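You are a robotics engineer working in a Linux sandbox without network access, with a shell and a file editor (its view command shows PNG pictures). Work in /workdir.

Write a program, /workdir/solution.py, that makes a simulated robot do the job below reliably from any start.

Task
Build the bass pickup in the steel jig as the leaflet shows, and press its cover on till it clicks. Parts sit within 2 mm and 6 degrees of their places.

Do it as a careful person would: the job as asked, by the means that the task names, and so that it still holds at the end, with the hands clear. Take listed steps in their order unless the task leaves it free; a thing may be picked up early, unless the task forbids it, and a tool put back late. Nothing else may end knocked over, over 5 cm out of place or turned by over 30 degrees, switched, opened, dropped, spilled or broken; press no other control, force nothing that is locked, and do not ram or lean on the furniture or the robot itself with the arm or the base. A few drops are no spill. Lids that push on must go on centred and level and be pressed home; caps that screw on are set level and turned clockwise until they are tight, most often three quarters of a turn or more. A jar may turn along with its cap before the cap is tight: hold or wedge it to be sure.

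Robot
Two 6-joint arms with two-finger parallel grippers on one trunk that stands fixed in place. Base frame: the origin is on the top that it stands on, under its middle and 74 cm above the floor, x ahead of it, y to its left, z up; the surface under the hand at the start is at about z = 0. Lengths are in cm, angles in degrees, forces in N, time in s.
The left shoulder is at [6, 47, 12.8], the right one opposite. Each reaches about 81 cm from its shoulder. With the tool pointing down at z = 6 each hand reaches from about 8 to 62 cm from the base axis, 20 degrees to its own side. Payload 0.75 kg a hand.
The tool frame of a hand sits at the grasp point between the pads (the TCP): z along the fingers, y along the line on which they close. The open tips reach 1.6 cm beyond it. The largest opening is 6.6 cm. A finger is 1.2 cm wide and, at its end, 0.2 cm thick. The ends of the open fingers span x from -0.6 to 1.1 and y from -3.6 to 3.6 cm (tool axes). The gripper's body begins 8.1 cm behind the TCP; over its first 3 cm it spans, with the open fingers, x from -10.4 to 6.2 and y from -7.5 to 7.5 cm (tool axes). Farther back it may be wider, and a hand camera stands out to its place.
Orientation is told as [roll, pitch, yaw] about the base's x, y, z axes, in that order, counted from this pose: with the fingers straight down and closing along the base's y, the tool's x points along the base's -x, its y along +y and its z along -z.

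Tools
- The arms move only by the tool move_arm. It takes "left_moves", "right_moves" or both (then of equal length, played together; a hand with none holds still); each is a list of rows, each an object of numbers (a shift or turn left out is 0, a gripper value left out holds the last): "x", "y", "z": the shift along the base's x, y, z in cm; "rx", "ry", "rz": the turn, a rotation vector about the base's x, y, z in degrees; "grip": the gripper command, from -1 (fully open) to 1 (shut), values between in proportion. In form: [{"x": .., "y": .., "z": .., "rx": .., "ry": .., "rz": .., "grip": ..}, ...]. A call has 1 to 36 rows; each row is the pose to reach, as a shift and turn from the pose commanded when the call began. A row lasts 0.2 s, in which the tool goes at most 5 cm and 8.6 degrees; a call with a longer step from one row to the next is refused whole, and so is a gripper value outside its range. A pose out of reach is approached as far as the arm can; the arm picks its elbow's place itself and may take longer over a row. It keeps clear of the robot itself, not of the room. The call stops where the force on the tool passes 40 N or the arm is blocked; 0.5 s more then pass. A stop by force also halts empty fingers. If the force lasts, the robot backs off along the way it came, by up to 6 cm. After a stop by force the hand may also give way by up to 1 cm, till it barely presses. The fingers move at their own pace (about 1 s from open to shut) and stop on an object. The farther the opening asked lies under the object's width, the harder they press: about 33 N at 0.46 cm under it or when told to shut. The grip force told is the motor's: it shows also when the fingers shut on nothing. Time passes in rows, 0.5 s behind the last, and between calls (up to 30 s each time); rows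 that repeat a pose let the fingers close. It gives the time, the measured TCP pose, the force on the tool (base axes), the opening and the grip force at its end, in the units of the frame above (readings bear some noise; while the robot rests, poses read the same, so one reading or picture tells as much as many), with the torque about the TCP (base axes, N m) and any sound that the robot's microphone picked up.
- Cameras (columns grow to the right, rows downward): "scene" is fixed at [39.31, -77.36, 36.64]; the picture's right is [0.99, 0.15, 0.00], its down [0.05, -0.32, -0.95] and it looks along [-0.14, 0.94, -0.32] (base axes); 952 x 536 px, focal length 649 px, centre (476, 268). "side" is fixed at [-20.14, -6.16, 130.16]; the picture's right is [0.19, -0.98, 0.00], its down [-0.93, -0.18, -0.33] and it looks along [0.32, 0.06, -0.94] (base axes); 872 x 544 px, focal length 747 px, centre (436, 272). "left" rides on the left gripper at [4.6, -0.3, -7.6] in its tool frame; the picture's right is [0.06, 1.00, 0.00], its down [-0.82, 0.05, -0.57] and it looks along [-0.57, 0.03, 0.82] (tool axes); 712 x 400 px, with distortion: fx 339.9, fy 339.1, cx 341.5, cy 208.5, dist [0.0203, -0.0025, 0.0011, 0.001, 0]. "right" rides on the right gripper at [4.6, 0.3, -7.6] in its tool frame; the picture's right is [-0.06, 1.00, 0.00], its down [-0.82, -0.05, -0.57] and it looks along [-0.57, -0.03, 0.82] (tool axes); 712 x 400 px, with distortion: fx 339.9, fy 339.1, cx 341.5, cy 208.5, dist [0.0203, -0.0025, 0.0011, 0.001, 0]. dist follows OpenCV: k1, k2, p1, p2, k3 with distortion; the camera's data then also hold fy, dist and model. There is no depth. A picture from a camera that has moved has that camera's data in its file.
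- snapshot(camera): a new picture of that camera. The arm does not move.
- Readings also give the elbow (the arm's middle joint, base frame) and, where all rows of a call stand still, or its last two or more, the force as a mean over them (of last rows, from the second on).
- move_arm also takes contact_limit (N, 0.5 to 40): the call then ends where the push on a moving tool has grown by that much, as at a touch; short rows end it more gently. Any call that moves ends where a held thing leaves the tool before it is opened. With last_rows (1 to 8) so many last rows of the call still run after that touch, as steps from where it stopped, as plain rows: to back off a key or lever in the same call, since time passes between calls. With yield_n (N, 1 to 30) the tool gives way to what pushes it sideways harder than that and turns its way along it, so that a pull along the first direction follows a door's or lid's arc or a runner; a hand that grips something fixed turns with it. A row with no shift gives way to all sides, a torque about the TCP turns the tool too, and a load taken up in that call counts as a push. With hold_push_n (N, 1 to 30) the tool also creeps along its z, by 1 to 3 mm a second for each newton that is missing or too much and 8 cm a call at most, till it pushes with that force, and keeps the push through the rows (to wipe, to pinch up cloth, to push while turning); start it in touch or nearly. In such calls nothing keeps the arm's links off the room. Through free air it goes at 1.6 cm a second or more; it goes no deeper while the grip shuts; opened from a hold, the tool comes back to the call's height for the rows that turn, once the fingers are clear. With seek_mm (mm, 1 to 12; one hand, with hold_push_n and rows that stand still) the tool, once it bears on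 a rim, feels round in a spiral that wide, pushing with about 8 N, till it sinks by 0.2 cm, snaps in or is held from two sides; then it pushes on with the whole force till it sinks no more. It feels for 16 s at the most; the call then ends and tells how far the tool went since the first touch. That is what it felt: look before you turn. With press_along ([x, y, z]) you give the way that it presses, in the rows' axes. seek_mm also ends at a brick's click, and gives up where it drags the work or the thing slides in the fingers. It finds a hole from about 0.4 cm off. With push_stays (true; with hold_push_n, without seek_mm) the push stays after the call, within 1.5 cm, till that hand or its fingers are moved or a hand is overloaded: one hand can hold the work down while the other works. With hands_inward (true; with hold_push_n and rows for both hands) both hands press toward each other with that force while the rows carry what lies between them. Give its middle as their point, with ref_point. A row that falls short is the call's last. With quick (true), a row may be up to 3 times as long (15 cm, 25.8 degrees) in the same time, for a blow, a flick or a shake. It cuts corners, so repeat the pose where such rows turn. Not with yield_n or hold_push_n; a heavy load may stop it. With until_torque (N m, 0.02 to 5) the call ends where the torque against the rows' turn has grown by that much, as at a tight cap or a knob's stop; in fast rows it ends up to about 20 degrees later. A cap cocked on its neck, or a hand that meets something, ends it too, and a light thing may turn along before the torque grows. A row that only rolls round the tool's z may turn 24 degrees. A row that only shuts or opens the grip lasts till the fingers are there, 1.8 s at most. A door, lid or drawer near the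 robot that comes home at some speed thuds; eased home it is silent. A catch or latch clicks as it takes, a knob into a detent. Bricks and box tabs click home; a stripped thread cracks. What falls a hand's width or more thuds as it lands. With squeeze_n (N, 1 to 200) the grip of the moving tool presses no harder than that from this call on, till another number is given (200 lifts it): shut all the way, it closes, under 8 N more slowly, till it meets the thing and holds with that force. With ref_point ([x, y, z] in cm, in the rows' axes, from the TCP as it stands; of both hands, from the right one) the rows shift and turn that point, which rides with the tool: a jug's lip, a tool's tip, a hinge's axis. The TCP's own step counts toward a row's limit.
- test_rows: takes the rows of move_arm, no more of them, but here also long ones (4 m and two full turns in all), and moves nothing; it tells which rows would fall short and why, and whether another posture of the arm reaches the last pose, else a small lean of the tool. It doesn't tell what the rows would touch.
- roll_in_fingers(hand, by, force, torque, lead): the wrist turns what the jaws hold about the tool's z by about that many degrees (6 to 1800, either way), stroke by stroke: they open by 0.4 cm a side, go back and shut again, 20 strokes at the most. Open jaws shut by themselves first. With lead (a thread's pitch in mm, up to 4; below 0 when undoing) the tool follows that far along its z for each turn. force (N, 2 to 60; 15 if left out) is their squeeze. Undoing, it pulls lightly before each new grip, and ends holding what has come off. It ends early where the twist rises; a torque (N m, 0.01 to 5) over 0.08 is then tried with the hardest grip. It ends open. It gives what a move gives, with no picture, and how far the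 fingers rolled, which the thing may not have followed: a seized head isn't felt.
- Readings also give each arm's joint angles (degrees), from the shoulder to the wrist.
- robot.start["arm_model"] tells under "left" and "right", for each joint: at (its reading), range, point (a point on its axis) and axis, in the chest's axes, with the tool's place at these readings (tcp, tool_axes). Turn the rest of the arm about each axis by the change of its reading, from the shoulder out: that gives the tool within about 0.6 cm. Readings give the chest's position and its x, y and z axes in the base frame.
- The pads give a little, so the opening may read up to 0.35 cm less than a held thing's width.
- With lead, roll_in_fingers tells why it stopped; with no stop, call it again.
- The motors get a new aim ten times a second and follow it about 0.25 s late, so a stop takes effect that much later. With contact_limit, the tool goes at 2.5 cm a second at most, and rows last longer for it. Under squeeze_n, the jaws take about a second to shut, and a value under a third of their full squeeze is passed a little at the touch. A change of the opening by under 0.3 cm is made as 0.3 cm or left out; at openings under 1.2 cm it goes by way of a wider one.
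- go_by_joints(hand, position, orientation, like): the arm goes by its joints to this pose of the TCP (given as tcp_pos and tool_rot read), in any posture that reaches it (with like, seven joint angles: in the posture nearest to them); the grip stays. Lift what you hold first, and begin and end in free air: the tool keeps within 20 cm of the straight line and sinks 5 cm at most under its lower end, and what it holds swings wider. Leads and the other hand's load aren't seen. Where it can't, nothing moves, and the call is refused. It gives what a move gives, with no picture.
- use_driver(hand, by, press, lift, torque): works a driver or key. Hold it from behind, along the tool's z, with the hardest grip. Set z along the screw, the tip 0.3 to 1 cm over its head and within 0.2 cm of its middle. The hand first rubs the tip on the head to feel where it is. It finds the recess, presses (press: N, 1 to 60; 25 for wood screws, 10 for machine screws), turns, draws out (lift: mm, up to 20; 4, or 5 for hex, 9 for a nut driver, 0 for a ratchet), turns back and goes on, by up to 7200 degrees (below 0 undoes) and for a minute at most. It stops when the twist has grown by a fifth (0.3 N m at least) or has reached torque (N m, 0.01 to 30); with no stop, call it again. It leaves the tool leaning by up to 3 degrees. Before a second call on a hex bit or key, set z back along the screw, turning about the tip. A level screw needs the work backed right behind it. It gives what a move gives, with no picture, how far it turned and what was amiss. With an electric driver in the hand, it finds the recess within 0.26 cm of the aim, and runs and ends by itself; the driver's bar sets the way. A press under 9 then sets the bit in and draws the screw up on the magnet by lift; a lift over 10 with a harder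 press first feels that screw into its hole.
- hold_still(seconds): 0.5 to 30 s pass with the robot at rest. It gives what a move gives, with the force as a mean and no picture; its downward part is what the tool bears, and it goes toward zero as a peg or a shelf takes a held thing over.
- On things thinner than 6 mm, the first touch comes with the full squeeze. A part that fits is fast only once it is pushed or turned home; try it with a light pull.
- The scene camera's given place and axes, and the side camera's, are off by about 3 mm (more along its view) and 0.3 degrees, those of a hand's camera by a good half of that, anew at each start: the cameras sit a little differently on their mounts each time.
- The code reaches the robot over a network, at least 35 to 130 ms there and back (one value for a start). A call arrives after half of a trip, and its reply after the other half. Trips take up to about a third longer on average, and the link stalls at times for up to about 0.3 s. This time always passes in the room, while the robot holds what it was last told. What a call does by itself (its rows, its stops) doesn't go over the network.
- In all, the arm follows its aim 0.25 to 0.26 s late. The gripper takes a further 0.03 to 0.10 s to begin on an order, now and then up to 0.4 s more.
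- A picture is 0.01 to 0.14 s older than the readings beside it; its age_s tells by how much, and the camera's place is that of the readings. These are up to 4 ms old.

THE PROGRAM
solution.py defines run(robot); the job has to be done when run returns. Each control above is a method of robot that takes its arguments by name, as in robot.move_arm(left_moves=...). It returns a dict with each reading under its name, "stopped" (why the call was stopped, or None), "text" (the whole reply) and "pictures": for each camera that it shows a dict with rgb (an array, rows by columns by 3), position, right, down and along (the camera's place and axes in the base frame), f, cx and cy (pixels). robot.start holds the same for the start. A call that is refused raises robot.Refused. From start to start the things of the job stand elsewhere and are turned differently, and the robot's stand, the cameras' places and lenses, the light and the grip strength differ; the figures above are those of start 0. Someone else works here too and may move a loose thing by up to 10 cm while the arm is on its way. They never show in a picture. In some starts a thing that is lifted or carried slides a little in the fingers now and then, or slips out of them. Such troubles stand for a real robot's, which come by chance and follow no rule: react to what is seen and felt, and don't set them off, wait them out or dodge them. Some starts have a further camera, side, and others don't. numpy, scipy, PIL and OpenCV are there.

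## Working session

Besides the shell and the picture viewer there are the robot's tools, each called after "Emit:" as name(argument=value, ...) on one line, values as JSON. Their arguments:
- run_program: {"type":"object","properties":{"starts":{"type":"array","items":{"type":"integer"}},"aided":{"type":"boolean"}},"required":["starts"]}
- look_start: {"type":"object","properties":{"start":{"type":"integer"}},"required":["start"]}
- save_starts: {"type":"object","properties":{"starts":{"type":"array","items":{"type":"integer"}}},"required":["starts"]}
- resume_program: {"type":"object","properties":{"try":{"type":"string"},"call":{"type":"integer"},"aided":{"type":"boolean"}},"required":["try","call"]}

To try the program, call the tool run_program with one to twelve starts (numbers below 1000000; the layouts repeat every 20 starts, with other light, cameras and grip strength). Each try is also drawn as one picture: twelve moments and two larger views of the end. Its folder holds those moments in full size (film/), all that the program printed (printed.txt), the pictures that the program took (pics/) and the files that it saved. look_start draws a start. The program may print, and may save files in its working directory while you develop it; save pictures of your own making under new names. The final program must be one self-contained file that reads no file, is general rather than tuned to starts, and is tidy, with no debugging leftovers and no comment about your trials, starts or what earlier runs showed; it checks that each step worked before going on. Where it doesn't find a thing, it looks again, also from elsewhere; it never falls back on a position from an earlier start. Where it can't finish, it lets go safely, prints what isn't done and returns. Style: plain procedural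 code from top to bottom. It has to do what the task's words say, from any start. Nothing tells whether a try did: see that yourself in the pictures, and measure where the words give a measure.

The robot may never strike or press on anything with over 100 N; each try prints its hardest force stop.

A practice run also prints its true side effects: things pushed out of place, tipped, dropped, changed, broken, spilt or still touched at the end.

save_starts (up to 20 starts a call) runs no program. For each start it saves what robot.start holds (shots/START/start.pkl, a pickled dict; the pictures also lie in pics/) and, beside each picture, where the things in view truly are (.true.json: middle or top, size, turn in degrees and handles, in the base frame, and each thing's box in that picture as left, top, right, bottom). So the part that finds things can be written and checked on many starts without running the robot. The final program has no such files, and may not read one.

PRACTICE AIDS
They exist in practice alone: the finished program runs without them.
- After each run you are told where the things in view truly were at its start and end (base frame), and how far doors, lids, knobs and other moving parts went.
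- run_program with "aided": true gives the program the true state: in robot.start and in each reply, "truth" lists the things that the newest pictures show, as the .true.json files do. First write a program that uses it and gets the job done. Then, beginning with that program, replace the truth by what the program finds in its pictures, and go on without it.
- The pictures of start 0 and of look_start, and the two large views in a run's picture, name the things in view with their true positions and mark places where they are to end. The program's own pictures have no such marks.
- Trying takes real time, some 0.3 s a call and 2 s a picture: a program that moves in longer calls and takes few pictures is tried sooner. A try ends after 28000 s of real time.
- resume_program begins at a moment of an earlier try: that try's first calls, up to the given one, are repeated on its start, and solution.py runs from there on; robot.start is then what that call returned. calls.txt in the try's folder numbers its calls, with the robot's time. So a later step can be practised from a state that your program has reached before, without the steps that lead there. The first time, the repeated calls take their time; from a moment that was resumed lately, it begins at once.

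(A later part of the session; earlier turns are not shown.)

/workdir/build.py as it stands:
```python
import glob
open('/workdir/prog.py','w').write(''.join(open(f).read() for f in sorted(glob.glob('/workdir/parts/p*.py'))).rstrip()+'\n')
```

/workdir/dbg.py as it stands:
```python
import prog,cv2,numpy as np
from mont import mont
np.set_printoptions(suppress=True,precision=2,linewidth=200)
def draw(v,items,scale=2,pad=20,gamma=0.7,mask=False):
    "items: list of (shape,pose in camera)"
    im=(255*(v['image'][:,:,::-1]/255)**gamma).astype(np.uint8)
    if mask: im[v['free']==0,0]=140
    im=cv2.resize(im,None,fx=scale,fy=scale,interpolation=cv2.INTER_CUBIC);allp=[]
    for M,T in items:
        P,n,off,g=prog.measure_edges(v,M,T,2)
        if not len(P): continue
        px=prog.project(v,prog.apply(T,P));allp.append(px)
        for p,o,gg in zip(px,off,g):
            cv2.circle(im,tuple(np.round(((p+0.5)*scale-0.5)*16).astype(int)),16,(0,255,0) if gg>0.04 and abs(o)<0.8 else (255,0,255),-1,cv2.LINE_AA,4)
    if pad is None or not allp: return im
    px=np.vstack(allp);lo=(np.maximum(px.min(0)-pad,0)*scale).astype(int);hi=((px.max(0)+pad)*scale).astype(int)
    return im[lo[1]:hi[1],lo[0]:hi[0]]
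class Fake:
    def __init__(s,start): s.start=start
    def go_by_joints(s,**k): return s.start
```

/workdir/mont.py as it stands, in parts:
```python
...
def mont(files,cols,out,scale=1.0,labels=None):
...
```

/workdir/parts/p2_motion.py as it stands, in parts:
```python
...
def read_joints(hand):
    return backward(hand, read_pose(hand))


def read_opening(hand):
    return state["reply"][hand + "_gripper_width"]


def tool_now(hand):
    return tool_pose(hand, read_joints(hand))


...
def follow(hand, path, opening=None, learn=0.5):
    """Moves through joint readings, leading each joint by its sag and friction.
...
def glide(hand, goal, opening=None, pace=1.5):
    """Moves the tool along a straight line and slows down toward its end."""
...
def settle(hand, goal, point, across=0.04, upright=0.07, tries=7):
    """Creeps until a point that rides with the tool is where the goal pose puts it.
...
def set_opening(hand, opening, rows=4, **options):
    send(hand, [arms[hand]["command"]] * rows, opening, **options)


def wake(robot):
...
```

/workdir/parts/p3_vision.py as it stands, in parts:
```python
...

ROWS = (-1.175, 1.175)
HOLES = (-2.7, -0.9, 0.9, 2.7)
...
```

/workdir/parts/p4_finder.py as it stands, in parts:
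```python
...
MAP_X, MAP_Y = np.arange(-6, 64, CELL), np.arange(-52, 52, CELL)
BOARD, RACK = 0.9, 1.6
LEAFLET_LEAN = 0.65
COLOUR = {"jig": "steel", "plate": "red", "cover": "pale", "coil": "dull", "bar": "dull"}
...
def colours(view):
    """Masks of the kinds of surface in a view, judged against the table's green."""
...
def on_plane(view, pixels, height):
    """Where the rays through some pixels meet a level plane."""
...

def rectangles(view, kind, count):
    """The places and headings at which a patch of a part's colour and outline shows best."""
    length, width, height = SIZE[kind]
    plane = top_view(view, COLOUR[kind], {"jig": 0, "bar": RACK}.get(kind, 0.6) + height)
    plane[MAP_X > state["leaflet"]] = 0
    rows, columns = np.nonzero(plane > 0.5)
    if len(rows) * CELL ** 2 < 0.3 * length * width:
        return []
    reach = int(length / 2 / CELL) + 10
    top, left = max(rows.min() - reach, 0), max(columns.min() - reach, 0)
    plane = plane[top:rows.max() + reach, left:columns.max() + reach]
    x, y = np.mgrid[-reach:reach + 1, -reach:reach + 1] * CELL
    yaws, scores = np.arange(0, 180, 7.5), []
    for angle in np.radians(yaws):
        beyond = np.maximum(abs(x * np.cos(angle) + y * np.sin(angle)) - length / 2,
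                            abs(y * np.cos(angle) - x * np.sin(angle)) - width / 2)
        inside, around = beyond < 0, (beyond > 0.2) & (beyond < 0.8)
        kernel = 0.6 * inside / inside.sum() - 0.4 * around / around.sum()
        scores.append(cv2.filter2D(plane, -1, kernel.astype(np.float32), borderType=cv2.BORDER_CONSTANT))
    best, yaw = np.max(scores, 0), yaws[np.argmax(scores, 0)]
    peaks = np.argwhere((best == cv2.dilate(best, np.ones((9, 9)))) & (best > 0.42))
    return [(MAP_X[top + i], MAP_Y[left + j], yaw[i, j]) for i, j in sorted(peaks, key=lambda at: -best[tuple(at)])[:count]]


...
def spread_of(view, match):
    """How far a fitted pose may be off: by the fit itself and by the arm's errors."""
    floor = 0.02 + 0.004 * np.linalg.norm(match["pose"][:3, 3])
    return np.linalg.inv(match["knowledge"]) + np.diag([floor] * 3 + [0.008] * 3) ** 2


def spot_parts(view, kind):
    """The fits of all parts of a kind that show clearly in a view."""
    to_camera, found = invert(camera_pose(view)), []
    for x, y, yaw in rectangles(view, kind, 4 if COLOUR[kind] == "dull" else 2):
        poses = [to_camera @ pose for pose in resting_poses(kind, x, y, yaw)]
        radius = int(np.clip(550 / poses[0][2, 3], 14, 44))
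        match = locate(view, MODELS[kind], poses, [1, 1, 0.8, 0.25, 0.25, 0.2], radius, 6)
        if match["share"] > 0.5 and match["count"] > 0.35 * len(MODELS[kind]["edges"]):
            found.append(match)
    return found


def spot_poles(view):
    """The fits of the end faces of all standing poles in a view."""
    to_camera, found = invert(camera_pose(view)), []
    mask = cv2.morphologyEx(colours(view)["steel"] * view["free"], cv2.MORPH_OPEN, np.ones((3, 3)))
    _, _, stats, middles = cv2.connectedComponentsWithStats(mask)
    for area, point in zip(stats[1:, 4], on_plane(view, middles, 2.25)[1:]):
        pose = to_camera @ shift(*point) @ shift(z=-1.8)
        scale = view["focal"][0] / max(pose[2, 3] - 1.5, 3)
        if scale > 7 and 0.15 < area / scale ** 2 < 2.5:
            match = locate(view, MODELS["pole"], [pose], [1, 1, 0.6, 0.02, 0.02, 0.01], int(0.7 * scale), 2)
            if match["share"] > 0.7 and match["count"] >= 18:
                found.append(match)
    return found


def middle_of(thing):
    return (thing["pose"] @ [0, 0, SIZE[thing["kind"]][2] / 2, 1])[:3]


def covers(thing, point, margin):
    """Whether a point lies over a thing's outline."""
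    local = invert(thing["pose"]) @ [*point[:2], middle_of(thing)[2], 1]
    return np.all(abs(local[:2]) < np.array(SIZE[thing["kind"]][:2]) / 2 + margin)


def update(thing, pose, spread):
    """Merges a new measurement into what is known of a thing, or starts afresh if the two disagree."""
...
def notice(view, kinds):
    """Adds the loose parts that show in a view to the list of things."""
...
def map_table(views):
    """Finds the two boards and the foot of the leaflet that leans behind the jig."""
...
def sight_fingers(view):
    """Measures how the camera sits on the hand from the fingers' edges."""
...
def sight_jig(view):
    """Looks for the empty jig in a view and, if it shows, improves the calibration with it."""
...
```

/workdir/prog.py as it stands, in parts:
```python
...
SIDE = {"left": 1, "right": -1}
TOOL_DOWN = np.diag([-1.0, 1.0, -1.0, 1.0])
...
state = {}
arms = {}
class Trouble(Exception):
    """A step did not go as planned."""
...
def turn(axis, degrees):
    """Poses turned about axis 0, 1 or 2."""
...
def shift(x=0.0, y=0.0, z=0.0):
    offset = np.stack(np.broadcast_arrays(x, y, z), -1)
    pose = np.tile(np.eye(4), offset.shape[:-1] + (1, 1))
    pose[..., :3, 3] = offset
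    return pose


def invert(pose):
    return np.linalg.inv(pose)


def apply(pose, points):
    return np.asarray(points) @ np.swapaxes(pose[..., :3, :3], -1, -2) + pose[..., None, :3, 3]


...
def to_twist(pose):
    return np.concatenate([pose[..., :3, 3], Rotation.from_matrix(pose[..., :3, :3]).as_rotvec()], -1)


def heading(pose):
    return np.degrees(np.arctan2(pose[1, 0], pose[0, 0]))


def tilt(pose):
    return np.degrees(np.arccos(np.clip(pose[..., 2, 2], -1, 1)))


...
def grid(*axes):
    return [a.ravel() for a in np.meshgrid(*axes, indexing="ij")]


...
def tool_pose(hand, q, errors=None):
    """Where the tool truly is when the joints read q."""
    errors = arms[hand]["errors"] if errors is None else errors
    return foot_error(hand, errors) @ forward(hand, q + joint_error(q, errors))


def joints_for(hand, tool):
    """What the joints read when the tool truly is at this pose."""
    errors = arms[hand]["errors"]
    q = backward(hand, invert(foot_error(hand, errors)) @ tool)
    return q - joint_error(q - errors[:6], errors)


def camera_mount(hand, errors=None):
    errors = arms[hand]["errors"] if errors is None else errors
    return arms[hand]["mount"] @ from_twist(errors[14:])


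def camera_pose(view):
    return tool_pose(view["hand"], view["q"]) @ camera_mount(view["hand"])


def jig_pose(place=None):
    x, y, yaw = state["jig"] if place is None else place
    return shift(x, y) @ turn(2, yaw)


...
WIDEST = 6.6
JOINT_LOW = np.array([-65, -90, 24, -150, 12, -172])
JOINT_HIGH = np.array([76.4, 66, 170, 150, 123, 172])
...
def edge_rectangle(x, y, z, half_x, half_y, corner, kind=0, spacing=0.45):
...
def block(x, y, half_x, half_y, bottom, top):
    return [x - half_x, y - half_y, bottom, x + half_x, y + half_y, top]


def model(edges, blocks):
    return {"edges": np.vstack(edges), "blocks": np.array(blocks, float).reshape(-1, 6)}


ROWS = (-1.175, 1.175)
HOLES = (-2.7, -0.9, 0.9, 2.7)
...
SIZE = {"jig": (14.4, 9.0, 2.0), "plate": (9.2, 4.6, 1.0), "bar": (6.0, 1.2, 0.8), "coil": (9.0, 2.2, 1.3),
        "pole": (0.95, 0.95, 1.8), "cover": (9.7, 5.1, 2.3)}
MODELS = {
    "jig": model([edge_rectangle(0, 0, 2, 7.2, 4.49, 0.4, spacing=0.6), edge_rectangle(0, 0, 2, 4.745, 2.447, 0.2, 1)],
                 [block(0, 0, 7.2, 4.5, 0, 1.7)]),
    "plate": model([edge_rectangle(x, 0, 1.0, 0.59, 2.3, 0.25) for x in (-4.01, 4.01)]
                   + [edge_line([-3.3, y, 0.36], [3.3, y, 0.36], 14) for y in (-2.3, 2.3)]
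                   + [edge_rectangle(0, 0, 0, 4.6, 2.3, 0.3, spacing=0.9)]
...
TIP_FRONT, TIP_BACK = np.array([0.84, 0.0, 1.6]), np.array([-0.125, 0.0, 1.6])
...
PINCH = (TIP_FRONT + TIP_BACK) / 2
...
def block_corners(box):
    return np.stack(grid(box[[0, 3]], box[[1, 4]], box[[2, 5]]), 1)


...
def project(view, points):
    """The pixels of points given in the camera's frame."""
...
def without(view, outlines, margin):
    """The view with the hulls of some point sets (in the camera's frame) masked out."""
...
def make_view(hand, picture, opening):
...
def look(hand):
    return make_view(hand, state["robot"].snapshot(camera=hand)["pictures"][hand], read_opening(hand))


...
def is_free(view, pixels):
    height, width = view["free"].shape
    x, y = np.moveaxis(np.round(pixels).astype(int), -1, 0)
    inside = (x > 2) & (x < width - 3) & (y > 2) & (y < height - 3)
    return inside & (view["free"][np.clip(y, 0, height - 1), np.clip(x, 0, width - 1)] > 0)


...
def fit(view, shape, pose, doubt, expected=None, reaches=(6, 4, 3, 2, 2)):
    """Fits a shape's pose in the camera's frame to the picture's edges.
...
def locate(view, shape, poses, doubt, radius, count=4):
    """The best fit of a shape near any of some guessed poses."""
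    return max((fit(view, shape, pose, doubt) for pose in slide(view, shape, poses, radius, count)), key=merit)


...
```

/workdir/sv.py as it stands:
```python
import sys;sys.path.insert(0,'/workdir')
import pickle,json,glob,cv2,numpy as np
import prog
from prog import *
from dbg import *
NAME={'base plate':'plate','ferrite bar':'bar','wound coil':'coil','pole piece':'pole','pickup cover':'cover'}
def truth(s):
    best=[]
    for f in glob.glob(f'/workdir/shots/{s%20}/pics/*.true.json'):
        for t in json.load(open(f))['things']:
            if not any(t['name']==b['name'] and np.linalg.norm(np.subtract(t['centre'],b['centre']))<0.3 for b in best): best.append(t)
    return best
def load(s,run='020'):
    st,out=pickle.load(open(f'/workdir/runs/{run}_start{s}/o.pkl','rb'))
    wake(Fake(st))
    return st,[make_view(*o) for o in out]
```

```bash
cd /workdir; python3 - <<'E'
p='/workdir/parts/p4_finder.py';s=open(p).read()
s=s.replace('''def spot_parts(view, kind):''','''def colour_agrees(view, kind, pose):
    """Whether a part's top has its colour at this pose, and what lies around it has not."""
    length, width, height = SIZE[kind]
    inside = edge_rectangle(0, 0, 0.4 if kind == "plate" else height, length / 2 - 0.3, width / 2 - 0.3, 0.2)
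    around = edge_rectangle(0, 0, height, length / 2 + 0.8, width / 2 + 0.8, 0.2)
    shares = []
    for points in (inside, around):
        pixels = project(view, apply(pose, points[:, :3]))
        x, y = np.round(pixels[is_free(view, pixels)]).astype(int).T
        shares.append(colours(view)[COLOUR[kind]][y, x].sum() / max(len(x), 1))
    return shares[0] > 0.75 and shares[1] < 0.45


def ground(point):
    return BOARD if any(np.all(abs(invert(pose) @ [*point[:2], 0, 1])[:2] < half) for pose, half in state["boards"]) else 0


def spot_parts(view, kind):''')
s=s.replace('''        if match["share"] > 0.5 and match["count"] > 0.35 * len(MODELS[kind]["edges"]):''','''        if match["share"] > 0.62 and match["count"] > 0.35 * len(MODELS[kind]["edges"]) \\
                and colour_agrees(view, kind, match["pose"]):''')
s=s.replace('''    for area, point in zip(stats[1:, 4], on_plane(view, middles, 2.25)[1:]):
        pose = to_camera @ shift(*point) @ shift(z=-1.8)''','''    for area, middle in zip(stats[1:, 4], middles[1:]):
        point = on_plane(view, middle, ground(on_plane(view, middle, 2.25)[0]) + 1.8)[0]
        pose = to_camera @ shift(*point) @ shift(z=-1.8)''')
s=s.replace("[1, 1, 0.6, 0.02, 0.02, 0.01]","[1, 1, 0.35, 0.02, 0.02, 0.01]")
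s=s.replace('''    plane[MAP_X > state["leaflet"]] = 0
''','''    plane[MAP_X > state["leaflet"]] = 0
    plane[np.hypot(MAP_X[:, None] - 6, abs(MAP_Y) - 47) < 10.5] = 0
''')
open(p,'w').write(s)
E
cat > parts/p5_planning.py <<'E'
# ---------------------------------------------------------------- planning

CRUISE = 5.6
GRIP_DEPTH = {"plate": 0.45, "bar": 0.4, "coil": 0.4, "pole": 0.45, "cover": 0.9}
GRIP_SPOTS = {"plate": {-4.0: 0, 4.0: 0.5}, "bar": {0.0: 0}, "coil": {-1.0: 0, 0.5: 0.2, -2.5: 0.5, 2.5: 0.9},
              "pole": {0.0: 0}, "cover": {-1.0: 0, 0.5: 0.2, -2.5: 0.6, 2.5: 0.9}}
GAP_TO_TAKE, GAP_TO_LET_GO = 1.1, 0.5


def gripper_points(opening):
    """Points on the fingers, and on the rest of the gripper, in the tool frame."""
    up, across, outer, side = grid([0, 0.4, 0.8, 1.3, 2, 3, 4.5], [0, 0.5, 1], [0, 1], [1, -1])
    fingers = np.c_[(1 - across) * (TIP_BACK[0] - 0.42 * up) + across * (TIP_FRONT[0] + 0.2 * up),
                    side * (opening / 2 + outer * (0.22 + 0.42 * up)), 1.6 - up]
    rest = np.array([[2.9, opening / 2 + 3.2, -4], [-2.5, opening / 2 + 3.2, -4], [3, 7.5, -8.1], [-4.3, 7.5, -8.1],
                     [-7, 5, -8.6], [-10.5, 4, -9.1], [-11.4, 4, -11.8], [5.3, 2.5, -7.4], [6.2, 2.5, -8.7]])
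    return fingers, np.vstack([rest, rest * [1, -1, 1], rest * [1, 0, 1]])


def obstacles(skip):
    """Everything on the table but one thing, as poses with boxes."""
    boxes = [(pose, block(0, 0, *half, -1, BOARD)) for pose, half in state["boards"]]
    if "jig" in state:
        boxes.append((jig_pose(), block(0, 0, 7.2, 4.5, -1, 2)))
    posed = [(thing["kind"], thing["pose"]) for thing in state["things"] if thing is not skip]
    for kind, pose in posed + [(part["kind"], jig_pose() @ part["pose"]) for part in state["built"]]:
        boxes += [(pose, box) for box in MODELS[kind]["blocks"]]
    return boxes


def leaflet_room(points):
    return (state["leaflet"] + LEAFLET_LEAN * points[..., 2] - points[..., 0]) / np.hypot(1, LEAFLET_LEAN)


def room_around(tools, opening, skip=None):
    """How much free room the gripper has at each of some poses."""
    fingers, rest = gripper_points(opening)
    points = apply(tools, np.vstack([fingers, rest]))
    room = np.minimum(points[..., 2], leaflet_room(points) - 0.5)
    room = np.minimum(room, np.hypot(points[..., 0], points[..., 1]) - 5.5)
    low, high = points.reshape(-1, 3).min(0), points.reshape(-1, 3).max(0)
    for pose, box in obstacles(skip):
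        corners = apply(pose, block_corners(np.array(box)))
        if np.all(corners.min(0) < high + 2) and np.all(corners.max(0) > low - 2):
            local = apply(invert(pose), points)
            room = np.minimum(room, np.maximum(box[:3] - local, local - box[3:]).max(-1))
    return np.minimum(room[..., :len(fingers)].min(-1), room[..., len(fingers):].min(-1) - 0.7)


def posture_cost(hand, tools):
    """Grows as the joints near their limits at a pose or just above it, and is endless beyond them."""
    cost = 0
    for lift in (0, 2.5):
        q = joints_for(hand, shift(z=lift) @ tools)
        room = np.minimum(q - JOINT_LOW, JOINT_HIGH - q) / [2.5, 8, 28, 20, 8, 10]
        cost = cost + np.where(room.min(-1) > 0, (np.clip(1 - room, 0, 1) ** 2).sum(-1), np.inf)
    return cost


def crowding_cost(room):
    return np.where(room > 0.08, np.clip(1 - room / 0.7, 0, 1) ** 2 * 2, np.inf)


def spins(kind):
    return np.arange(0, 360, 15 if kind == "pole" else 180)


def grasp_pose(kind, spin, spot, pitch, roll):
    """The tool's pose in the frame of the part that it pinches."""
    return (turn(2, spin) @ shift(spot, 0, SIZE[kind][2] - GRIP_DEPTH[kind]) @ turn(0, roll) @ turn(1, pitch)
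            @ TOOL_DOWN @ shift(*-PINCH))


def plan_placing(hand, kind, grasp, seat):
    """The cost of the best way to bring a held part to its seat, and the turn of the part about the seat for it."""
    spin, lean = grid(spins(kind), [0] if kind == "pole" else [0, 2.5, 5])
    level = shift(*-seat[:3, 3]) @ seat
    turns = invert(level) @ turn(1, lean) @ level @ turn(2, spin)
    tools = seat @ turns @ grasp
    room = room_around(shift(z=0.7) @ tools, SIZE[kind][1] + GAP_TO_LET_GO)
    cost = posture_cost(hand, tools) + 0.3 * crowding_cost(room) + (lean / 3.5) ** 2
    if kind == "pole":
        cost += 0.4 * (tools[:, :3, 1] @ seat[:3, 0]) ** 2
    return cost.min(), turns[cost.argmin()]


def plan_grasp(thing, seat, keep=None):
    """The best hand and grasp for taking a thing to its seat. A kept plan is left only for a much better one."""
    kind, plans = thing["kind"], []
    spots, pitches = GRIP_SPOTS[kind], np.arange(-32, 33, 8)
    spin, spot, pitch, roll = grid(spins(kind), list(spots), pitches, [0] if kind == "pole" else [0, -5, 5, -10, 10])
    grasps = grasp_pose(kind, spin, spot, pitch, roll)
    tools = thing["pose"] @ grasps
    opening = min(SIZE[kind][1] + GAP_TO_TAKE, WIDEST)
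    cost = (np.array([spots[at] for at in spot]) + ((pitch - 2) / 26) ** 2 + (roll / 6) ** 2
            + crowding_cost(np.minimum(room_around(tools, opening, thing), room_around(tools, SIZE[kind][1], thing))))
    for hand in SIDE:
        total = cost + posture_cost(hand, tools)
        for at in spots:
            for angle in pitches:
                chosen = (spot == at) & (pitch == angle)
                if np.isfinite(total[chosen]).any():
                    total[chosen] += plan_placing(hand, kind, grasp_pose(kind, 0, at, angle, 0), seat)[0]
        total += 0.4 * (hand != state.get("working", hand)) + 0.5 * (tools[:, 1, 3] * SIDE[hand] < -20)
        if keep and keep[0] == hand:
            total -= 0.8 * np.exp(-(np.linalg.norm(to_twist(invert(keep[1]) @ tools)[:, 3:], axis=1) / 0.25) ** 2)
        plans.append((total.min(), hand, grasps[total.argmin()]))
    cost, hand, grasp = min(plans, key=lambda plan: plan[0])
    if not np.isfinite(cost):
        raise Trouble("neither hand can take the %s where it lies" % kind)
    return hand, grasp


def raised(tools, points):
    """The poses lifted until the gripper and its load pass over the table's things and clear of the leaflet."""
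    points = apply(tools, points)
    lift = np.maximum(CRUISE - points[..., 2], (1.2 - leaflet_room(points)) * np.hypot(1, LEAFLET_LEAN) / LEAFLET_LEAN)
    return shift(z=np.clip(lift.max(-1), 0, 22)) @ tools


def within_limits(q):
    return np.clip(q, JOINT_LOW, JOINT_HIGH)


def travel(hand, goal, opening=None, load=None):
    """Lifts the tool, takes it across by its joints and lowers it to a pose."""
    points = np.vstack(gripper_points(max(opening or 0, read_opening(hand))) + (() if load is None else (load,)))
    start = tool_now(hand)
    ends = within_limits(joints_for(hand, raised(np.array([start, goal]), points)))
    length = np.linalg.norm(to_twist(invert(start) @ goal)[:3])
    count = int(max(length / 3.8, abs(ends[1] - ends[0]).max() / 6)) + 2
    across = raised(tool_pose(hand, np.linspace(*ends, count + 1)), points)
    ramp = lambda low, high, shares: [shift(*(high - low)[:3, 3] * share) @ low for share in shares]
    rise = ramp(start, across[0], (0.15, 0.5)) if across[0][2, 3] > start[2, 3] + 0.5 else []
    sink = ramp(goal, across[-1], (0.5, 0.15, 0)) if across[-1][2, 3] > goal[2, 3] + 0.5 else [goal]
    follow(hand, within_limits(joints_for(hand, np.array(rise + list(across) + sink))), opening, learn=0.3)


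def viewpoint(x, y, z, pitch, yaw=0):
    return shift(x, y, z) @ turn(2, yaw) @ turn(1, pitch) @ TOOL_DOWN


def park(hand):
    travel(hand, viewpoint(20, 41 * SIDE[hand], 22, 20))


def take_turn(hand):
    """Makes room for one hand by parking the other."""
    if state.get("working", hand) != hand:
        park(state["working"])
    state["working"] = hand


E
cat > parts/p6_survey.py <<'E'
# ---------------------------------------------------------------- looking around

NEEDED = {"cover": 1, "plate": 1, "coil": 2, "bar": 2, "pole": 8}
LANES = {"left": (36, 23, 10), "right": (-30, -18, -6)}


def sweep(hand, rows, aside=0, yaw=0):
    """Takes pictures of one side of the table from some rows of viewpoints."""
    take_turn(hand)
    views, lanes = [], LANES[hand]
    for x in rows:
        for y in lanes:
            travel(hand, viewpoint(x, y + aside * SIDE[hand], 20, 30 if x < 20 else 25, yaw), WIDEST)
            views.append(look(hand))
        lanes = lanes[::-1]
    return views


def study_jig(hand):
    """Looks at the jig from several sides, which tells the errors of this arm."""
    take_turn(hand)
    sightings = 0
    pitch, back, aside = grid([-20, -5, 10, 25], [-2, 0, 2], [-4, 0, 4])
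    for yaw, height, liked in ((0, 13, 25), (90, 9, 10), (130, 12, -5), (-90, 9, -5), (-45, 11, 10)):
        tools = shift(*state["jig"][:2]) @ turn(2, yaw * SIDE[hand]) @ viewpoint(back + 2 - 0.14 * pitch, aside, height, pitch)
        cost = (posture_cost(hand, tools) + ((pitch - liked) / 25) ** 2 + (back / 4) ** 2 + (aside / 5) ** 2
                + np.where(room_around(tools, WIDEST) > 2.5, 0, np.inf))
        if np.isfinite(cost.min()):
            travel(hand, tools[cost.argmin()], WIDEST)
            view = look(hand)
            sight_fingers(view)
            sightings += sight_jig(view)
    if sightings < 2:
        raise Trouble("the %s camera cannot make out the jig" % hand)


def survey():
    """Finds the jig, calibrates both arms on it and maps the table."""
    for hand in SIDE:
        park(hand)
    views = []
    for aside in (0, -6):
        for hand in SIDE:
            views += sweep(hand, (14 - aside, 30), aside)
            sight_fingers(views[-1])
            for view in views[-6:]:
                sight_jig(view)
        if "jig" in state:
            break
    else:
        raise Trouble("the jig is nowhere to be seen")
    map_table(views)
    for hand in ("right", "left"):
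        take_turn(hand)
        if state["leaflet"] > 44:
            views += sweep(hand, (state["leaflet"] - 8,) if state["leaflet"] < 54 else (46,))
        study_jig(hand)
    map_table(views)
    for kind in NEEDED:
        for view in views:
            notice(view, [kind])


def search(kind, attempt):
    """Looks over the table again, from new places, until a part of this kind shows."""
    usual = "right" if kind in ("pole", "cover") else "left"
    far = min(state["leaflet"] - 6, 46)
    for hand in sorted(SIDE, key=lambda hand: hand != usual):
        for x in np.linspace(14 + 3 * (attempt % 2), max(far, 28), 3):
            for view in sweep(hand, (x,), (-5, 4, 0)[attempt % 3], (20, -20)[attempt % 2]):
                notice(view, NEEDED)
            if any(thing["kind"] == kind for thing in state["things"]):
                return


E
cat > parts/p7_build.py <<'E'
# ---------------------------------------------------------------- building

POCKET_FLOOR = 1.8
ENTRY = {"plate": 0.2, "bar": 0.2, "coil": 0.8, "pole": 1.3, "cover": 2.3}


def built(kind):
    return [part["pose"] for part in state["built"] if part["kind"] == kind]


def seat_of(kind, number):
    """Where a part belongs, in the jig's frame, given how the parts under it were seen to sit."""
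    if kind == "plate":
        return shift(z=POCKET_FLOOR)
    if kind == "pole":
        return built("coil")[number // 4] @ shift(x=HOLES[number % 4])
    if kind == "cover":
        return built("plate")[0] @ shift(z=0.3)
    return built("plate")[0] @ shift(0, ROWS[number], 0.2 if kind == "bar" else 1.0)


def moved_model(shape, pose):
    edges = shape["edges"]
    corners = [apply(pose, block_corners(box)) for box in shape["blocks"]]
    return model([np.c_[apply(pose, edges[:, :3]), edges[:, 3:6] @ pose[:3, :3].T, edges[:, 6]]],
                 [[*points.min(0), *points.max(0)] for points in corners])


def work_model(extra_blocks=()):
    """The jig with all that is built in it."""
    shapes = [MODELS["jig"]] + [moved_model(MODELS[part["kind"]], part["pose"]) for part in state["built"]]
    edges = np.vstack([shape["edges"] for shape in shapes])
    return model([edges[edges[:, 2] > 1.95]], np.vstack([shape["blocks"] for shape in shapes] + list(extra_blocks)))


def outline(kind, pose):
    return apply(pose, block_corners(np.array(block(0, 0, SIZE[kind][0] / 2, SIZE[kind][1] / 2, 0, SIZE[kind][2]))))


def see_work(view, kind, pose):
    """The jig's pose in the camera's frame, leaving out a part whose pose there is given."""
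    view, expected = without(view, [outline(kind, pose)], 5), invert(camera_pose(view)) @ jig_pose()
    shape, doubt = work_model(), [0.2, 0.2, 0.1, 0.006, 0.006, 0.01]
    match = max([fit(view, shape, expected, doubt), locate(view, shape, [expected], doubt, 14, 2)], key=merit)
    if match["share"] < 0.35 or match["count"] < 15:
        raise Trouble("the work in the jig cannot be made out")
    return match["pose"]


def see_held(view, kind, grasp):
    """Measures how a part sits in the fingers: the tool's pose in the part's frame."""
    mount = camera_mount(view["hand"])
    expected, doubt = invert(grasp @ mount), [0.2, 0.1, 0.15, 0.03, 0.03, 0.03]
    if kind == "pole":
        doubt = [0.2, 0.2, 0.08, 0.02, 0.02, 0.01]
    poses = [expected @ turn(1, pitch) for pitch in ((0,) if kind == "pole" else (0, -6, 6))]
    match = max([fit(view, MODELS[kind], expected, doubt), locate(view, MODELS[kind], poses, doubt, 24, 3)], key=merit)
    if match["share"] < 0.45:
        raise Trouble("the %s cannot be made out in the fingers" % kind)
    return invert(mount @ match["pose"])


def holds(hand, kind):
    return -0.45 < read_opening(hand) - SIZE[kind][1] < 0.3


def forget(thing):
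    state["things"] = [other for other in state["things"] if other is not thing]


def see_again(view, thing):
    """Refits a loose thing in a close view. Returns how far it is from where it was taken to be."""
    kind, camera, before = thing["kind"], camera_pose(view), middle_of(thing)
    expected = invert(camera) @ thing["pose"]
    doubt = [0.5, 0.5, 0.35, 0.02, 0.02, 0.01] if kind == "pole" else [0.5, 0.5, 0.4, 0.1, 0.1, 0.08]
    match = locate(view, MODELS[kind], [expected], doubt, int(300 / expected[2, 3]), 2)
    if match["share"] < 0.6 or match["count"] < 0.3 * len(MODELS[kind]["edges"]):
        return np.inf
    update(thing, camera @ match["pose"], spread_of(view, match))
    return np.linalg.norm(middle_of(thing) - before)


def pick_up(thing, seat):
    """Goes to a thing, looks at it from closer and closer and takes it. Returns the hand and its grasp."""
    kind, kept = thing["kind"], None
    opening = min(SIZE[kind][1] + GAP_TO_TAKE, WIDEST)
    for _ in range(3):
        hand, grasp = plan_grasp(thing, seat, kept)
        tool = thing["pose"] @ grasp
        if kept and kept[0] == hand and np.linalg.norm(to_twist(invert(kept[1]) @ tool) * [1, 1, 1, 5, 5, 5]) < 2.5:
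            break
        kept = hand, tool
        take_turn(hand)
        travel(hand, shift(z=6) @ tool, WIDEST)
        view = look(hand)
        if see_again(view, thing) > 2:
            forget(thing)
            notice(view, NEEDED)
            raise Trouble("the %s is not where it was" % kind)
        notice(view, [other for other in NEEDED if other != kind or kind == "pole"])
    for _ in range(3):
        glide(hand, thing["pose"] @ shift(z=1.8) @ grasp, max(opening, 3.4))
        change = see_again(look(hand), thing)
        if change < 0.5:
            break
        if change > 2:
            glide(hand, shift(z=5) @ tool_now(hand), WIDEST)
            forget(thing)
            notice(look(hand), NEEDED)
            raise Trouble("the %s is not where it was" % kind)
    set_opening(hand, opening, 2)
    glide(hand, thing["pose"] @ shift(z=0.7) @ grasp)
    glide(hand, thing["pose"] @ grasp, pace=0.5)
    settle(hand, thing["pose"] @ grasp, PINCH, 0.09, 0.09, 4)
    grasp = invert(thing["pose"]) @ tool_now(hand)
    grasp = grasp @ shift(y=invert(grasp)[1] @ [*(grasp @ [*PINCH, 1])[:1] * (kind != "pole"), 0, SIZE[kind][2] - GRIP_DEPTH[kind], 1])
    set_opening(hand, 0)
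    if not holds(hand, kind):
        set_opening(hand, opening)
        glide(hand, shift(z=4) @ tool_now(hand))
        raise Trouble("the fingers missed the %s" % kind)
    forget(thing)
    return hand, grasp


def line_up(hand, kind, grasp, seat):
    """Brings a held part just over its seat by what the camera shows. Returns the grasp and the part's goal."""
    load = outline(kind, invert(grasp))
    way = plan_placing(hand, kind, grasp, jig_pose() @ seat)[1]
    travel(hand, shift(z=ENTRY[kind] + 1.2) @ jig_pose() @ seat @ way @ grasp, load=load)
    for attempt in range(6):
        view = look(hand)
        if not holds(hand, kind):
            raise Trouble("the %s slipped out of the fingers" % kind)
        grasp = see_held(view, kind, grasp)
        goal = camera_pose(view) @ see_work(view, kind, invert(grasp @ camera_mount(hand))) @ seat @ way
        hover = shift(z=ENTRY[kind] + 0.25) @ goal
        miss = to_twist(invert(hover) @ tool_now(hand) @ invert(grasp))
        if np.hypot(*miss[:2]) + abs(miss[5]) * (SIZE[kind][0] - 1) / 2 < 0.05 + 0.008 * attempt and abs(miss[2]) < 0.15:
            break
        if np.linalg.norm(miss[:3]) > 0.3:
            glide(hand, hover @ grasp, pace=0.6)
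        settle(hand, hover @ grasp, invert(grasp)[:3, 3])
    return grasp, goal


def lower_in(hand, kind, grasp, goal):
    """Lowers a held part as far as the fingers have room. Returns whether it went in."""
    lifts = np.arange(0, 0.75, 0.04)
    free = room_around(shift(z=lifts) @ invert(tool_now(hand) @ invert(grasp) @ invert(goal)) @ tool_now(hand)
                       if False else shift(z=lifts) @ goal @ grasp, SIZE[kind][1] + GAP_TO_LET_GO) > 0.1
    lift = lifts[np.argmax(free)] if free.any() else lifts[-1]
    glide(hand, shift(z=lift) @ goal @ grasp, pace=0.35)
    return (tool_now(hand) @ invert(grasp))[2, 3] - goal[2, 3] < max(lift + 0.25, ENTRY[kind] - 0.3)


def inspect(hand, kind, seat):
    """Measures how a part sits, in the frame of its seat. Returns None if it is not there."""
    view = look(hand)
    work = see_work(view, kind, invert(camera_pose(view)) @ jig_pose() @ seat)
    shape = model([MODELS[kind]["edges"]], np.vstack([MODELS[kind]["blocks"], moved_model(work_model(), invert(seat))["blocks"]]))
    doubt = [0.3, 0.3, 0.3, 0.02, 0.02, 0.01] if kind == "pole" else [0.3, 0.3, 0.3, 0.06, 0.06, 0.06]
    match = max([fit(view, shape, work @ seat, doubt), locate(view, shape, [work @ seat], doubt, 16, 2)], key=merit)
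    return invert(work @ seat) @ match["pose"] if match["share"] > 0.5 else None


def fit_part(kind, number):
    """Takes a loose part of this kind and puts it in its seat."""
    seat = seat_of(kind, number)
    thing = max((thing for thing in state["things"] if thing["kind"] == kind), key=lambda thing: thing["merit"])
    hand, grasp = pick_up(thing, jig_pose() @ seat)
    for _ in range(3):
        grasp, goal = line_up(hand, kind, grasp, seat)
        if lower_in(hand, kind, grasp, goal):
            break
    set_opening(hand, min(SIZE[kind][1] + GAP_TO_LET_GO, WIDEST))
    glide(hand, shift(z=3.5) @ tool_now(hand))
    set_opening(hand, WIDEST)
    error = inspect(hand, kind, seat)
    if error is None:
        raise Trouble("the %s is not in its seat" % kind)
    state["built"].append({"kind": kind, "pose": seat @ shift(*error[:2, 3]) @ turn(2, heading(error))})


def run(robot):
    wake(robot)
    survey()
    for kind in ("plate", "bar", "coil", "pole", "cover"):
        for number in range(NEEDED[kind]):
            for attempt in range(2):
                try:
                    fit_part(kind, number)
                    break
                except Trouble as trouble:
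                    print(trouble)
            else:
                return
E
cat > harness.py <<'E'
"dev only: logs what prog does"
import sys,time,pickle,copy,traceback;sys.path.insert(0,'/workdir')
import numpy as np,prog
np.set_printoptions(suppress=True,precision=2,linewidth=200)
LOG=[];CALLS=[0];LINES=[]
def say(*a): LINES.append('%4.0f #%d v%d '%(prog.state['reply']['time'],CALLS[0],len(LOG)-1)+' '.join(str(x) for x in a))
def snap_state(): return copy.deepcopy(({k:v for k,v in prog.state.items() if k not in('robot','reply')},prog.arms))
def wrap(name,after=None,before=None):
    if not hasattr(prog,name): return
    f=getattr(prog,name)
    def g(*a,**k):
        if before: before(*a,**k)
        try: r=f(*a,**k)
        except prog.Trouble as e:
            if not getattr(e,'said',0): say('TROUBLE in',name,e);e.said=1
            raise
        if after: after(r,*a,**k)
        return r
    setattr(prog,name,g)
class Proxy:
    def __init__(s,r): s.r=r;s.start=r.start;s.Refused=r.Refused
    def __getattr__(s,n):
        f=getattr(s.r,n)
        def g(**k):
            CALLS[0]+=1;r=f(**k)
            if n=='snapshot':
                h=k['camera'];p=dict(r['pictures'][h]);import cv2
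                p['png']=cv2.imencode('.png',p.pop('rgb'),[cv2.IMWRITE_PNG_COMPRESSION,1])[1]
                LOG.append(dict(hand=h,pic=p,opening=prog.read_opening(h) if h in prog.SIDE else 0,state=snap_state(),fits=[],truth=r.get('truth'),call=CALLS[0],by=sys._getframe(2).f_code.co_name))
            elif r.get('stopped') or 'click' in r['text'].lower() or 'thud' in r['text'].lower() or 'sound' in r['text'].lower():
                say('REPLY',n,r.get('stopped'),[l for l in r['text'].split('\n') if 'sound' in l.lower() or 'click' in l.lower() or 'thud' in l.lower()])
            return r
        return g
def tw(T):
    t=prog.to_twist(T);return 'mm %s deg %s'%(np.round(t[:3]*10,1),np.round(np.degrees(t[3:]),1))
def setup():
    def fitted(r,view,shape,*a,**k):
        if LOG and sys._getframe(2).f_code.co_name not in('spot_parts',): LOG[-1]['last']=(shape,r)
    best={}
    def mer(r,m): best.setdefault('l',[]).append((r,m['share'],m['count']))
    wrap('merit',mer)
    def b():
        l=best.get('l',[(0,0,0)]);m=max(l);return 'share %.2f n %d'%m[1:]
    def clr(*a,**k): best.clear()
    def keep(tag,shape,pose): LOG[-1]['fits'].append((tag,shape,pose))
    wrap('see_work',lambda r,v,*a:(keep('work',prog.work_model(),r),say('  work',tw(prog.invert(prog.jig_pose())@prog.camera_pose(v)@r),b())),clr)
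    wrap('see_held',lambda r,v,k,g:(keep('held',prog.MODELS[k],prog.invert(r@prog.camera_mount(v['hand']))),say('  held',tw(g@prog.invert(r)),b(),'w',v['opening'])),clr)
    wrap('see_again',lambda r,v,t:(keep('again',prog.MODELS[t['kind']],prog.invert(prog.camera_pose(v))@t['pose']),say('  again %.2f'%r,prog.middle_of(t),'tilt %.1f'%prog.tilt(t['pose']),b())),clr)
    wrap('settle',lambda r,*a,**k:say('  settle mm',np.round(r[:3]*10,2),np.round(np.degrees(r[3:]),1)))
    wrap('pick_up',lambda r,t,*a:say(' picked',r[0],'w',prog.read_opening(r[0]),'pinch',(r[1]@[*prog.PINCH,1])[:3],'axis',r[1][:3,2],'q',prog.read_joints(r[0]).round(0)))
    wrap('lower_in',lambda r,h,k,g,goal:say(' lowered',r,tw(prog.invert(goal)@prog.tool_now(h)@prog.invert(g)),'F',prog.state['reply'][h+'_force']))
    wrap('inspect',lambda r,h,k,s,*a:(r is not None and keep('insp',prog.MODELS[k],LOG[-1]['fits'][-1][2]@s@r),say(' inspect',k,None if r is None else tw(r),b())))
    def check(k,n):
        say('PART',k,n);pickle.dump(snap_state(),open('ck_%d.pkl'%CALLS[0],'wb'))
    wrap('fit_part',None,check)
    wrap('survey',lambda r:say('survey jig',prog.state['jig'],'leaflet',prog.state['leaflet'],[(k,sum(t['kind']==k for t in prog.state['things'])) for k in prog.NEEDED],[len(prog.arms[h]['jig sightings']) for h in prog.SIDE]))
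    for n in ('line_up','glide','travel','send','plan_grasp'): wrap(n)
def go(robot,body=None):
    setup();t=time.time()
    try: (body or prog.run)(Proxy(robot))
    except Exception: print(traceback.format_exc()[-900:])
    open('log.txt','w').write('\n'.join(LINES)+'\n');pickle.dump(LOG,open('log.pkl','wb'))
    print('end t',prog.state['reply']['time'],'real',round(time.time()-t),'built',len(prog.state['built']))
E
cat > lg.py <<'E'
import sys;sys.path.insert(0,'/workdir')
import pickle,glob,cv2,numpy as np,prog
from dbg import *
def getlog(run,s): return pickle.load(open(glob.glob(f'/workdir/runs/{int(run):03d}_start{s}')[0]+'/log.pkl','rb'))
def restore(e):
    import copy
    st,ar=copy.deepcopy(e['state']);prog.state.clear();prog.state.update(st);prog.arms.clear();prog.arms.update(ar)
def view(e,keepstate=False):
    if not keepstate: restore(e)
    return prog.make_view(e['hand'],dict(e['pic'],rgb=cv2.imdecode(e['pic']['png'],1)),e['opening'])
if __name__=='__main__':
    L=getlog(sys.argv[1],sys.argv[2]);ks=[int(k) for k in sys.argv[4:]];sc=float(sys.argv[3])
    ims=[draw(view(L[k]),[(f[1],f[2]) for f in L[k]['fits']],scale=sc,pad=None) for k in ks]
    mont(ims,max(1,int(1600/(712*sc))),'/workdir/tmp/v.png',1,ks)
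E
cat > solution.py <<'E'
import sys;sys.path.insert(0,'/workdir')
import harness
def run(robot): harness.go(robot)
E
python3 build.py; python3 t7.py 3 6 | grep -E "FALSE|missed|start"
```

```text
start 3 jig [20.14  2.98 90.17] (20, 3) [2, 3, 8, 9] 2.5
    coil ('FALSE', array([ 6.55, 35.65,  1.11])) yaw -85 tilt 30 0 merit 0.60
    bar ('FALSE', array([2.7 , 5.45, 1.07])) yaw 25 tilt 6 0 merit 0.60
    bar ('FALSE', array([20.61, 12.04,  0.15])) yaw -86 tilt 7 0 merit 0.57
    pole ('FALSE', array([1.23, 1.92, 0.87])) yaw  tilt 0 0 merit 0.53
   missed [('pole piece', [27.9, -7.2, 0.5], 90)] 13.3
start 6 jig [15.21 -1.22 89.56] (15, -2) [2, 8] 2.7
   missed [] 11.3
```

```bash
cd /workdir; python3 - <<'E'
p='/workdir/parts/p7_build.py';s=open(p).read()
a=s.index("    grasp = invert(thing[\"pose\"]) @ tool_now(hand)\n");b=s.index("    set_opening(hand, 0)")
s=s[:a]+'''    reached = invert(thing["pose"]) @ tool_now(hand)
    grasp = reached @ shift(y=(invert(reached) @ grasp)[1, 3])
'''+s[b:]
a=s.index("    free = room_around(shift(z=lifts) @ invert(tool_now");b=s.index("    lift = lifts[np.argmax")
s=s[:a]+'''    tool = shift(z=lifts) @ goal @ grasp
    free = room_around(state["work"] @ tool, SIZE[kind][1] + GAP_TO_LET_GO) > 0.1
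'''+s[b:]
s=s.replace('''        goal = camera_pose(view) @ see_work(view, kind, invert(grasp @ camera_mount(hand))) @ seat @ way
''','''        work = camera_pose(view) @ see_work(view, kind, invert(grasp @ camera_mount(hand)))
        state["work"] = jig_pose() @ invert(work)
        goal = work @ seat @ way
''')
open(p,'w').write(s)
p='/workdir/parts/p4_finder.py';s=open(p).read()
s=s.replace('''            if not -0.8 < middle[2] - SIZE[kind][2] / 2 < 2.6 or middle[0] > state["leaflet"] or covers(jig, middle, 0.5) \\
''','''            if not -0.8 < middle[2] - SIZE[kind][2] / 2 < 2.6 or not on_table(*middle[:2]) or covers(jig, middle, 0.5) \\
''')
s=s.replace('''    plane[MAP_X > state["leaflet"]] = 0
    plane[np.hypot(MAP_X[:, None] - 6, abs(MAP_Y) - 47) < 10.5] = 0
''','''    plane *= on_table(MAP_X[:, None], MAP_Y)
''')
s=s.replace('''def rectangles(view''','''def on_table(x, y):
    """Whether a place is in front of the leaflet and clear of the robot's own mast and feet."""
    return (x < state["leaflet"]) & (np.hypot(x, y) > 6.5) & (np.hypot(x - 6, abs(y) - 47) > 11.5)


def rectangles(view''')
open(p,'w').write(s)
E
python3 build.py; cat > t8.py <<'E'
# planner feasibility from the truth
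from sv import *
import time
JX={0:(30,3),2:(30,3),11:(30,3),1:(25,8),15:(25,8),3:(20,3),4:(20,3),17:(20,3),19:(20,3),5:(30,-2),6:(15,-2),7:(30,8),8:(30,8),9:(25,-2),18:(25,-2),10:(35,8),12:(25,3),13:(15,8),14:(30,13),16:(15,3)}
def world(s):
    wake(Fake(pickle.load(open(f'shots/{s}/start.pkl','rb'))))
    j=JX[s];state['jig']=np.array([*j,90.]);state['leaflet']=j[0]+17.4
    state['boards']=[(shift(j[0]+2,j[1]+d),np.array([12.5,8.5])) for d in (20.5,-20.5)]
    for t in truth(s):
        if t['name'] in NAME:
            k=NAME[t['name']]
            if t['tilt']>60: continue
            c=np.array(t['centre']);h=t['size'][2]/2;R=np.eye(4)
            if t['tilt']>1:
                b=min(state['boards'],key=lambda b:np.linalg.norm(b[0][:2,3]-c[:2]));d=c[:2]-b[0][:2,3]
                R=turn(1,t['tilt']*np.sign(d[0])) if abs(d[0])-12.5>abs(d[1])-8.5 else turn(0,-t['tilt']*np.sign(d[1]))
            state['things'].append(dict(kind=k,pose=shift(*c)@R@turn(2,t['yaw'])@shift(z=-h),merit=1))
if __name__=='__main__':
  for s in range(20):
    world(s);out=[];t0=time.time()
    for kind in ('plate','bar','coil','pole','cover'):
        for n,th in enumerate([t for t in state['things'] if t['kind']==kind]):
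            seat=seat_of(kind,n)
            try:
                h,g=plan_grasp(th,jig_pose()@seat);state['working']=h
                c,way=plan_placing(h,kind,g,jig_pose()@seat)
                pin=(g@[*PINCH,1]);ax=g[:3,:3]
                out.append('%s:%s p%d r%d u%.0f c%.1f'%(kind[:2],h[0],round(np.degrees(np.arcsin(ax[2,0]))),round(np.degrees(np.arcsin(ax[2,1]))),-pin[0]*np.sign(ax[0,0]) if kind!='pole' else 0,c) if kind!='pole' else '%s%d'%(h[0],round(np.degrees(np.arcsin(ax[2,0])))))
            except Trouble as e: out.append('**%s FAIL %s'%(kind,th['pose'][:2,3]))
            forget(th);state['built'].append(dict(kind=kind,pose=seat))
    print(s,' | '.join(out),round(time.time()-t0,1))
E
python3 t8.py
```

```text
0 pl:l p0 r0 u-4 c0.0 | ba:l p0 r0 u0 c0.0 | ba:l p0 r0 u0 c0.0 | co:l p0 r0 u-1 c0.0 | co:l p0 r0 u-1 c0.2 | r0 | r0 | r8 | r8 | r0 | r0 | r0 | r8 | co:r p0 r0 u-1 c0.0 1.5
1 pl:l p0 r0 u-4 c0.0 | ba:l p0 r0 u0 c0.0 | ba:l p0 r0 u0 c0.0 | co:l p0 r0 u-1 c0.0 | co:l p0 r0 u-1 c0.2 | l8 | r8 | r8 | r16 | r0 | r8 | r8 | r16 | co:r p8 r0 u-1 c0.1 1.5
2 pl:l p0 r0 u-4 c0.0 | ba:l p0 r0 u0 c0.0 | ba:l p0 r0 u0 c0.0 | co:l p0 r0 u-1 c0.0 | co:l p0 r0 u-1 c0.2 | r0 | r0 | r8 | r8 | r0 | r0 | r0 | r8 | co:r p0 r0 u-1 c0.0 1.3
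3 pl:l p0 r0 u-4 c0.0 | ba:l p8 r0 u-0 c0.0 | ba:l p0 r0 u0 c0.0 | co:l p0 r0 u-1 c0.0 | co:l p0 r0 u-1 c0.2 | l16 | r24 | r16 | r24 | r8 | r16 | r8 | co:r p0 r0 u-1 c0.1 1.1
4 pl:l p0 r0 u-4 c0.0 | ba:l p8 r0 u-0 c0.0 | ba:l p0 r0 u0 c0.0 | co:l p0 r0 u-1 c0.0 | co:l p0 r0 u-1 c0.2 | r0 | r8 | r24 | r8 | r8 | r8 | r8 | co:r p0 r0 u-1 c0.1 1.3
5 pl:l p0 r0 u-4 c0.0 | ba:l p0 r0 u0 c0.0 | ba:l p0 r0 u0 c0.0 | co:l p0 r0 u-1 c0.0 | co:l p0 r0 u-1 c0.2 | r8 | r0 | r8 | r0 | r8 | r0 | r0 | r0 | co:r p0 r0 u-1 c0.0 1.6
6 pl:l p-24 r0 u-4 c0.8 | ba:l p31 r10 u0 c0.0 | ba:l p32 r5 u0 c0.8 | co:l p16 r0 u-1 c1.6 | **coil FAIL [25.6 15.7] | r8 | r24 | r16 | r16 | r16 | r16 | r16 | co:r p24 r0 u0 c0.6 1.3
7 pl:l p8 r0 u-4 c0.0 | ba:l p0 r0 u0 c0.0 | ba:l p0 r0 u0 c0.0 | co:l p0 r0 u-1 c0.0 | co:l p0 r0 u-1 c0.2 | r8 | r8 | r16 | r16 | r8 | r8 | co:r p16 r0 u-1 c0.0 1.1
8 pl:l p0 r0 u-4 c0.0 | ba:l p0 r0 u0 c0.0 | ba:l p0 r0 u0 c0.0 | co:l p0 r0 u-1 c0.0 | co:l p0 r0 u-1 c0.2 | l8 | r8 | r16 | r16 | r8 | r8 | r16 | co:r p16 r0 u-1 c0.0 1.4
9 pl:l p0 r0 u-4 c0.0 | ba:l p0 r0 u0 c0.0 | ba:l p0 r0 u0 c0.0 | co:l p8 r0 u-1 c0.0 | co:l p0 r0 u-1 c0.2 | r0 | r8 | r8 | r8 | r0 | r0 | r0 | r0 | co:r p0 r0 u-1 c0.0 1.3
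10 pl:l p0 r0 u-4 c0.0 | ba:l p0 r0 u0 c0.0 | ba:l p0 r0 u0 c0.0 | co:l p0 r0 u-1 c0.0 | co:l p0 r0 u-1 c0.2 | r16 | r16 | r24 | r24 | r8 | r16 | co:r p-16 r0 u-1 c0.1 1.0
11 pl:l p0 r0 u-4 c0.0 | ba:l p0 r0 u0 c0.0 | ba:l p0 r0 u0 c0.0 | co:l p0 r0 u-1 c0.0 | co:l p-8 r0 u-1 c0.2 | r0 | r0 | r8 | r8 | r0 | r8 | r0 | r8 | co:r p0 r0 u-1 c0.0 1.5
12 pl:l p0 r-5 u-4 c0.0 | ba:l p0 r0 u0 c0.0 | ba:l p0 r0 u0 c0.0 | co:l p0 r0 u-1 c0.0 | co:l p0 r0 u0 c0.2 | r0 | r0 | r0 | r16 | r0 | r0 | co:r p0 r0 u-1 c0.0 1.2
13 pl:l p-8 r0 u-4 c0.1 | ba:l p16 r5 u-0 c0.0 | ba:l p16 r0 u-0 c1.0 | co:l p-8 r0 u-1 c0.0 | co:l p16 r0 u0 c1.2 | r16 | r32 | r32 | r16 | r16 | r24 | r24 | l16 | co:l p8 r10 u-1 c0.1 1.2
14 pl:l p0 r0 u-4 c0.0 | ba:l p0 r0 u0 c0.0 | ba:l p0 r0 u0 c0.0 | co:l p0 r0 u-1 c0.0 | co:l p0 r0 u-1 c0.2 | l16 | l24 | l32 | l8 | r16 | l0 | l0 | l0 | co:l p-24 r0 u-1 c0.0 1.6
15 pl:l p0 r0 u-4 c0.0 | ba:l p0 r0 u0 c0.0 | ba:l p0 r0 u0 c0.0 | co:l p0 r0 u-1 c0.0 | co:l p0 r0 u-1 c0.2 | r8 | r8 | r8 | r16 | r0 | r8 | r8 | co:r p8 r0 u-1 c0.1 1.3
16 pl:l p-8 r0 u-4 c0.9 | ba:l p16 r10 u-0 c0.0 | ba:l p24 r0 u-0 c2.0 | co:l p16 r0 u0 c0.2 | co:l p16 r0 u2 c2.3 | r16 | r16 | r32 | r16 | r16 | r16 | r16 | r16 | co:l p24 r0 u0 c0.6 1.4
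17 pl:l p0 r0 u-4 c0.0 | ba:l p8 r0 u-0 c0.0 | ba:l p0 r0 u0 c0.0 | co:l p0 r0 u-1 c0.0 | co:l p0 r0 u-1 c0.2 | r0 | r16 | r8 | r0 | r8 | r8 | r16 | co:r p0 r0 u-1 c0.1 1.3
18 pl:l p0 r0 u-4 c0.0 | ba:l p0 r0 u0 c0.0 | ba:l p0 r0 u0 c0.0 | co:l p0 r0 u-1 c0.0 | co:l p0 r0 u-1 c0.2 | r0 | r8 | r8 | r8 | r8 | r0 | r0 | r0 | co:r p0 r0 u-1 c0.0 1.5
19 pl:l p0 r0 u-4 c0.0 | ba:l p8 r0 u-0 c0.0 | ba:l p0 r0 u0 c0.0 | co:l p0 r0 u-1 c0.0 | **coil FAIL [35.8 30.7] | r0 | r32 | r16 | r16 | r8 | r8 | r8 | co:r p0 r0 u-1 c0.1 1.3
```

```bash
cd /workdir; sed -i 's/^ROWS = (-1.175, 1.175)/ROWS = (1.175, -1.175)/' parts/p3_vision.py; python3 build.py
```

```text
(no output)
```

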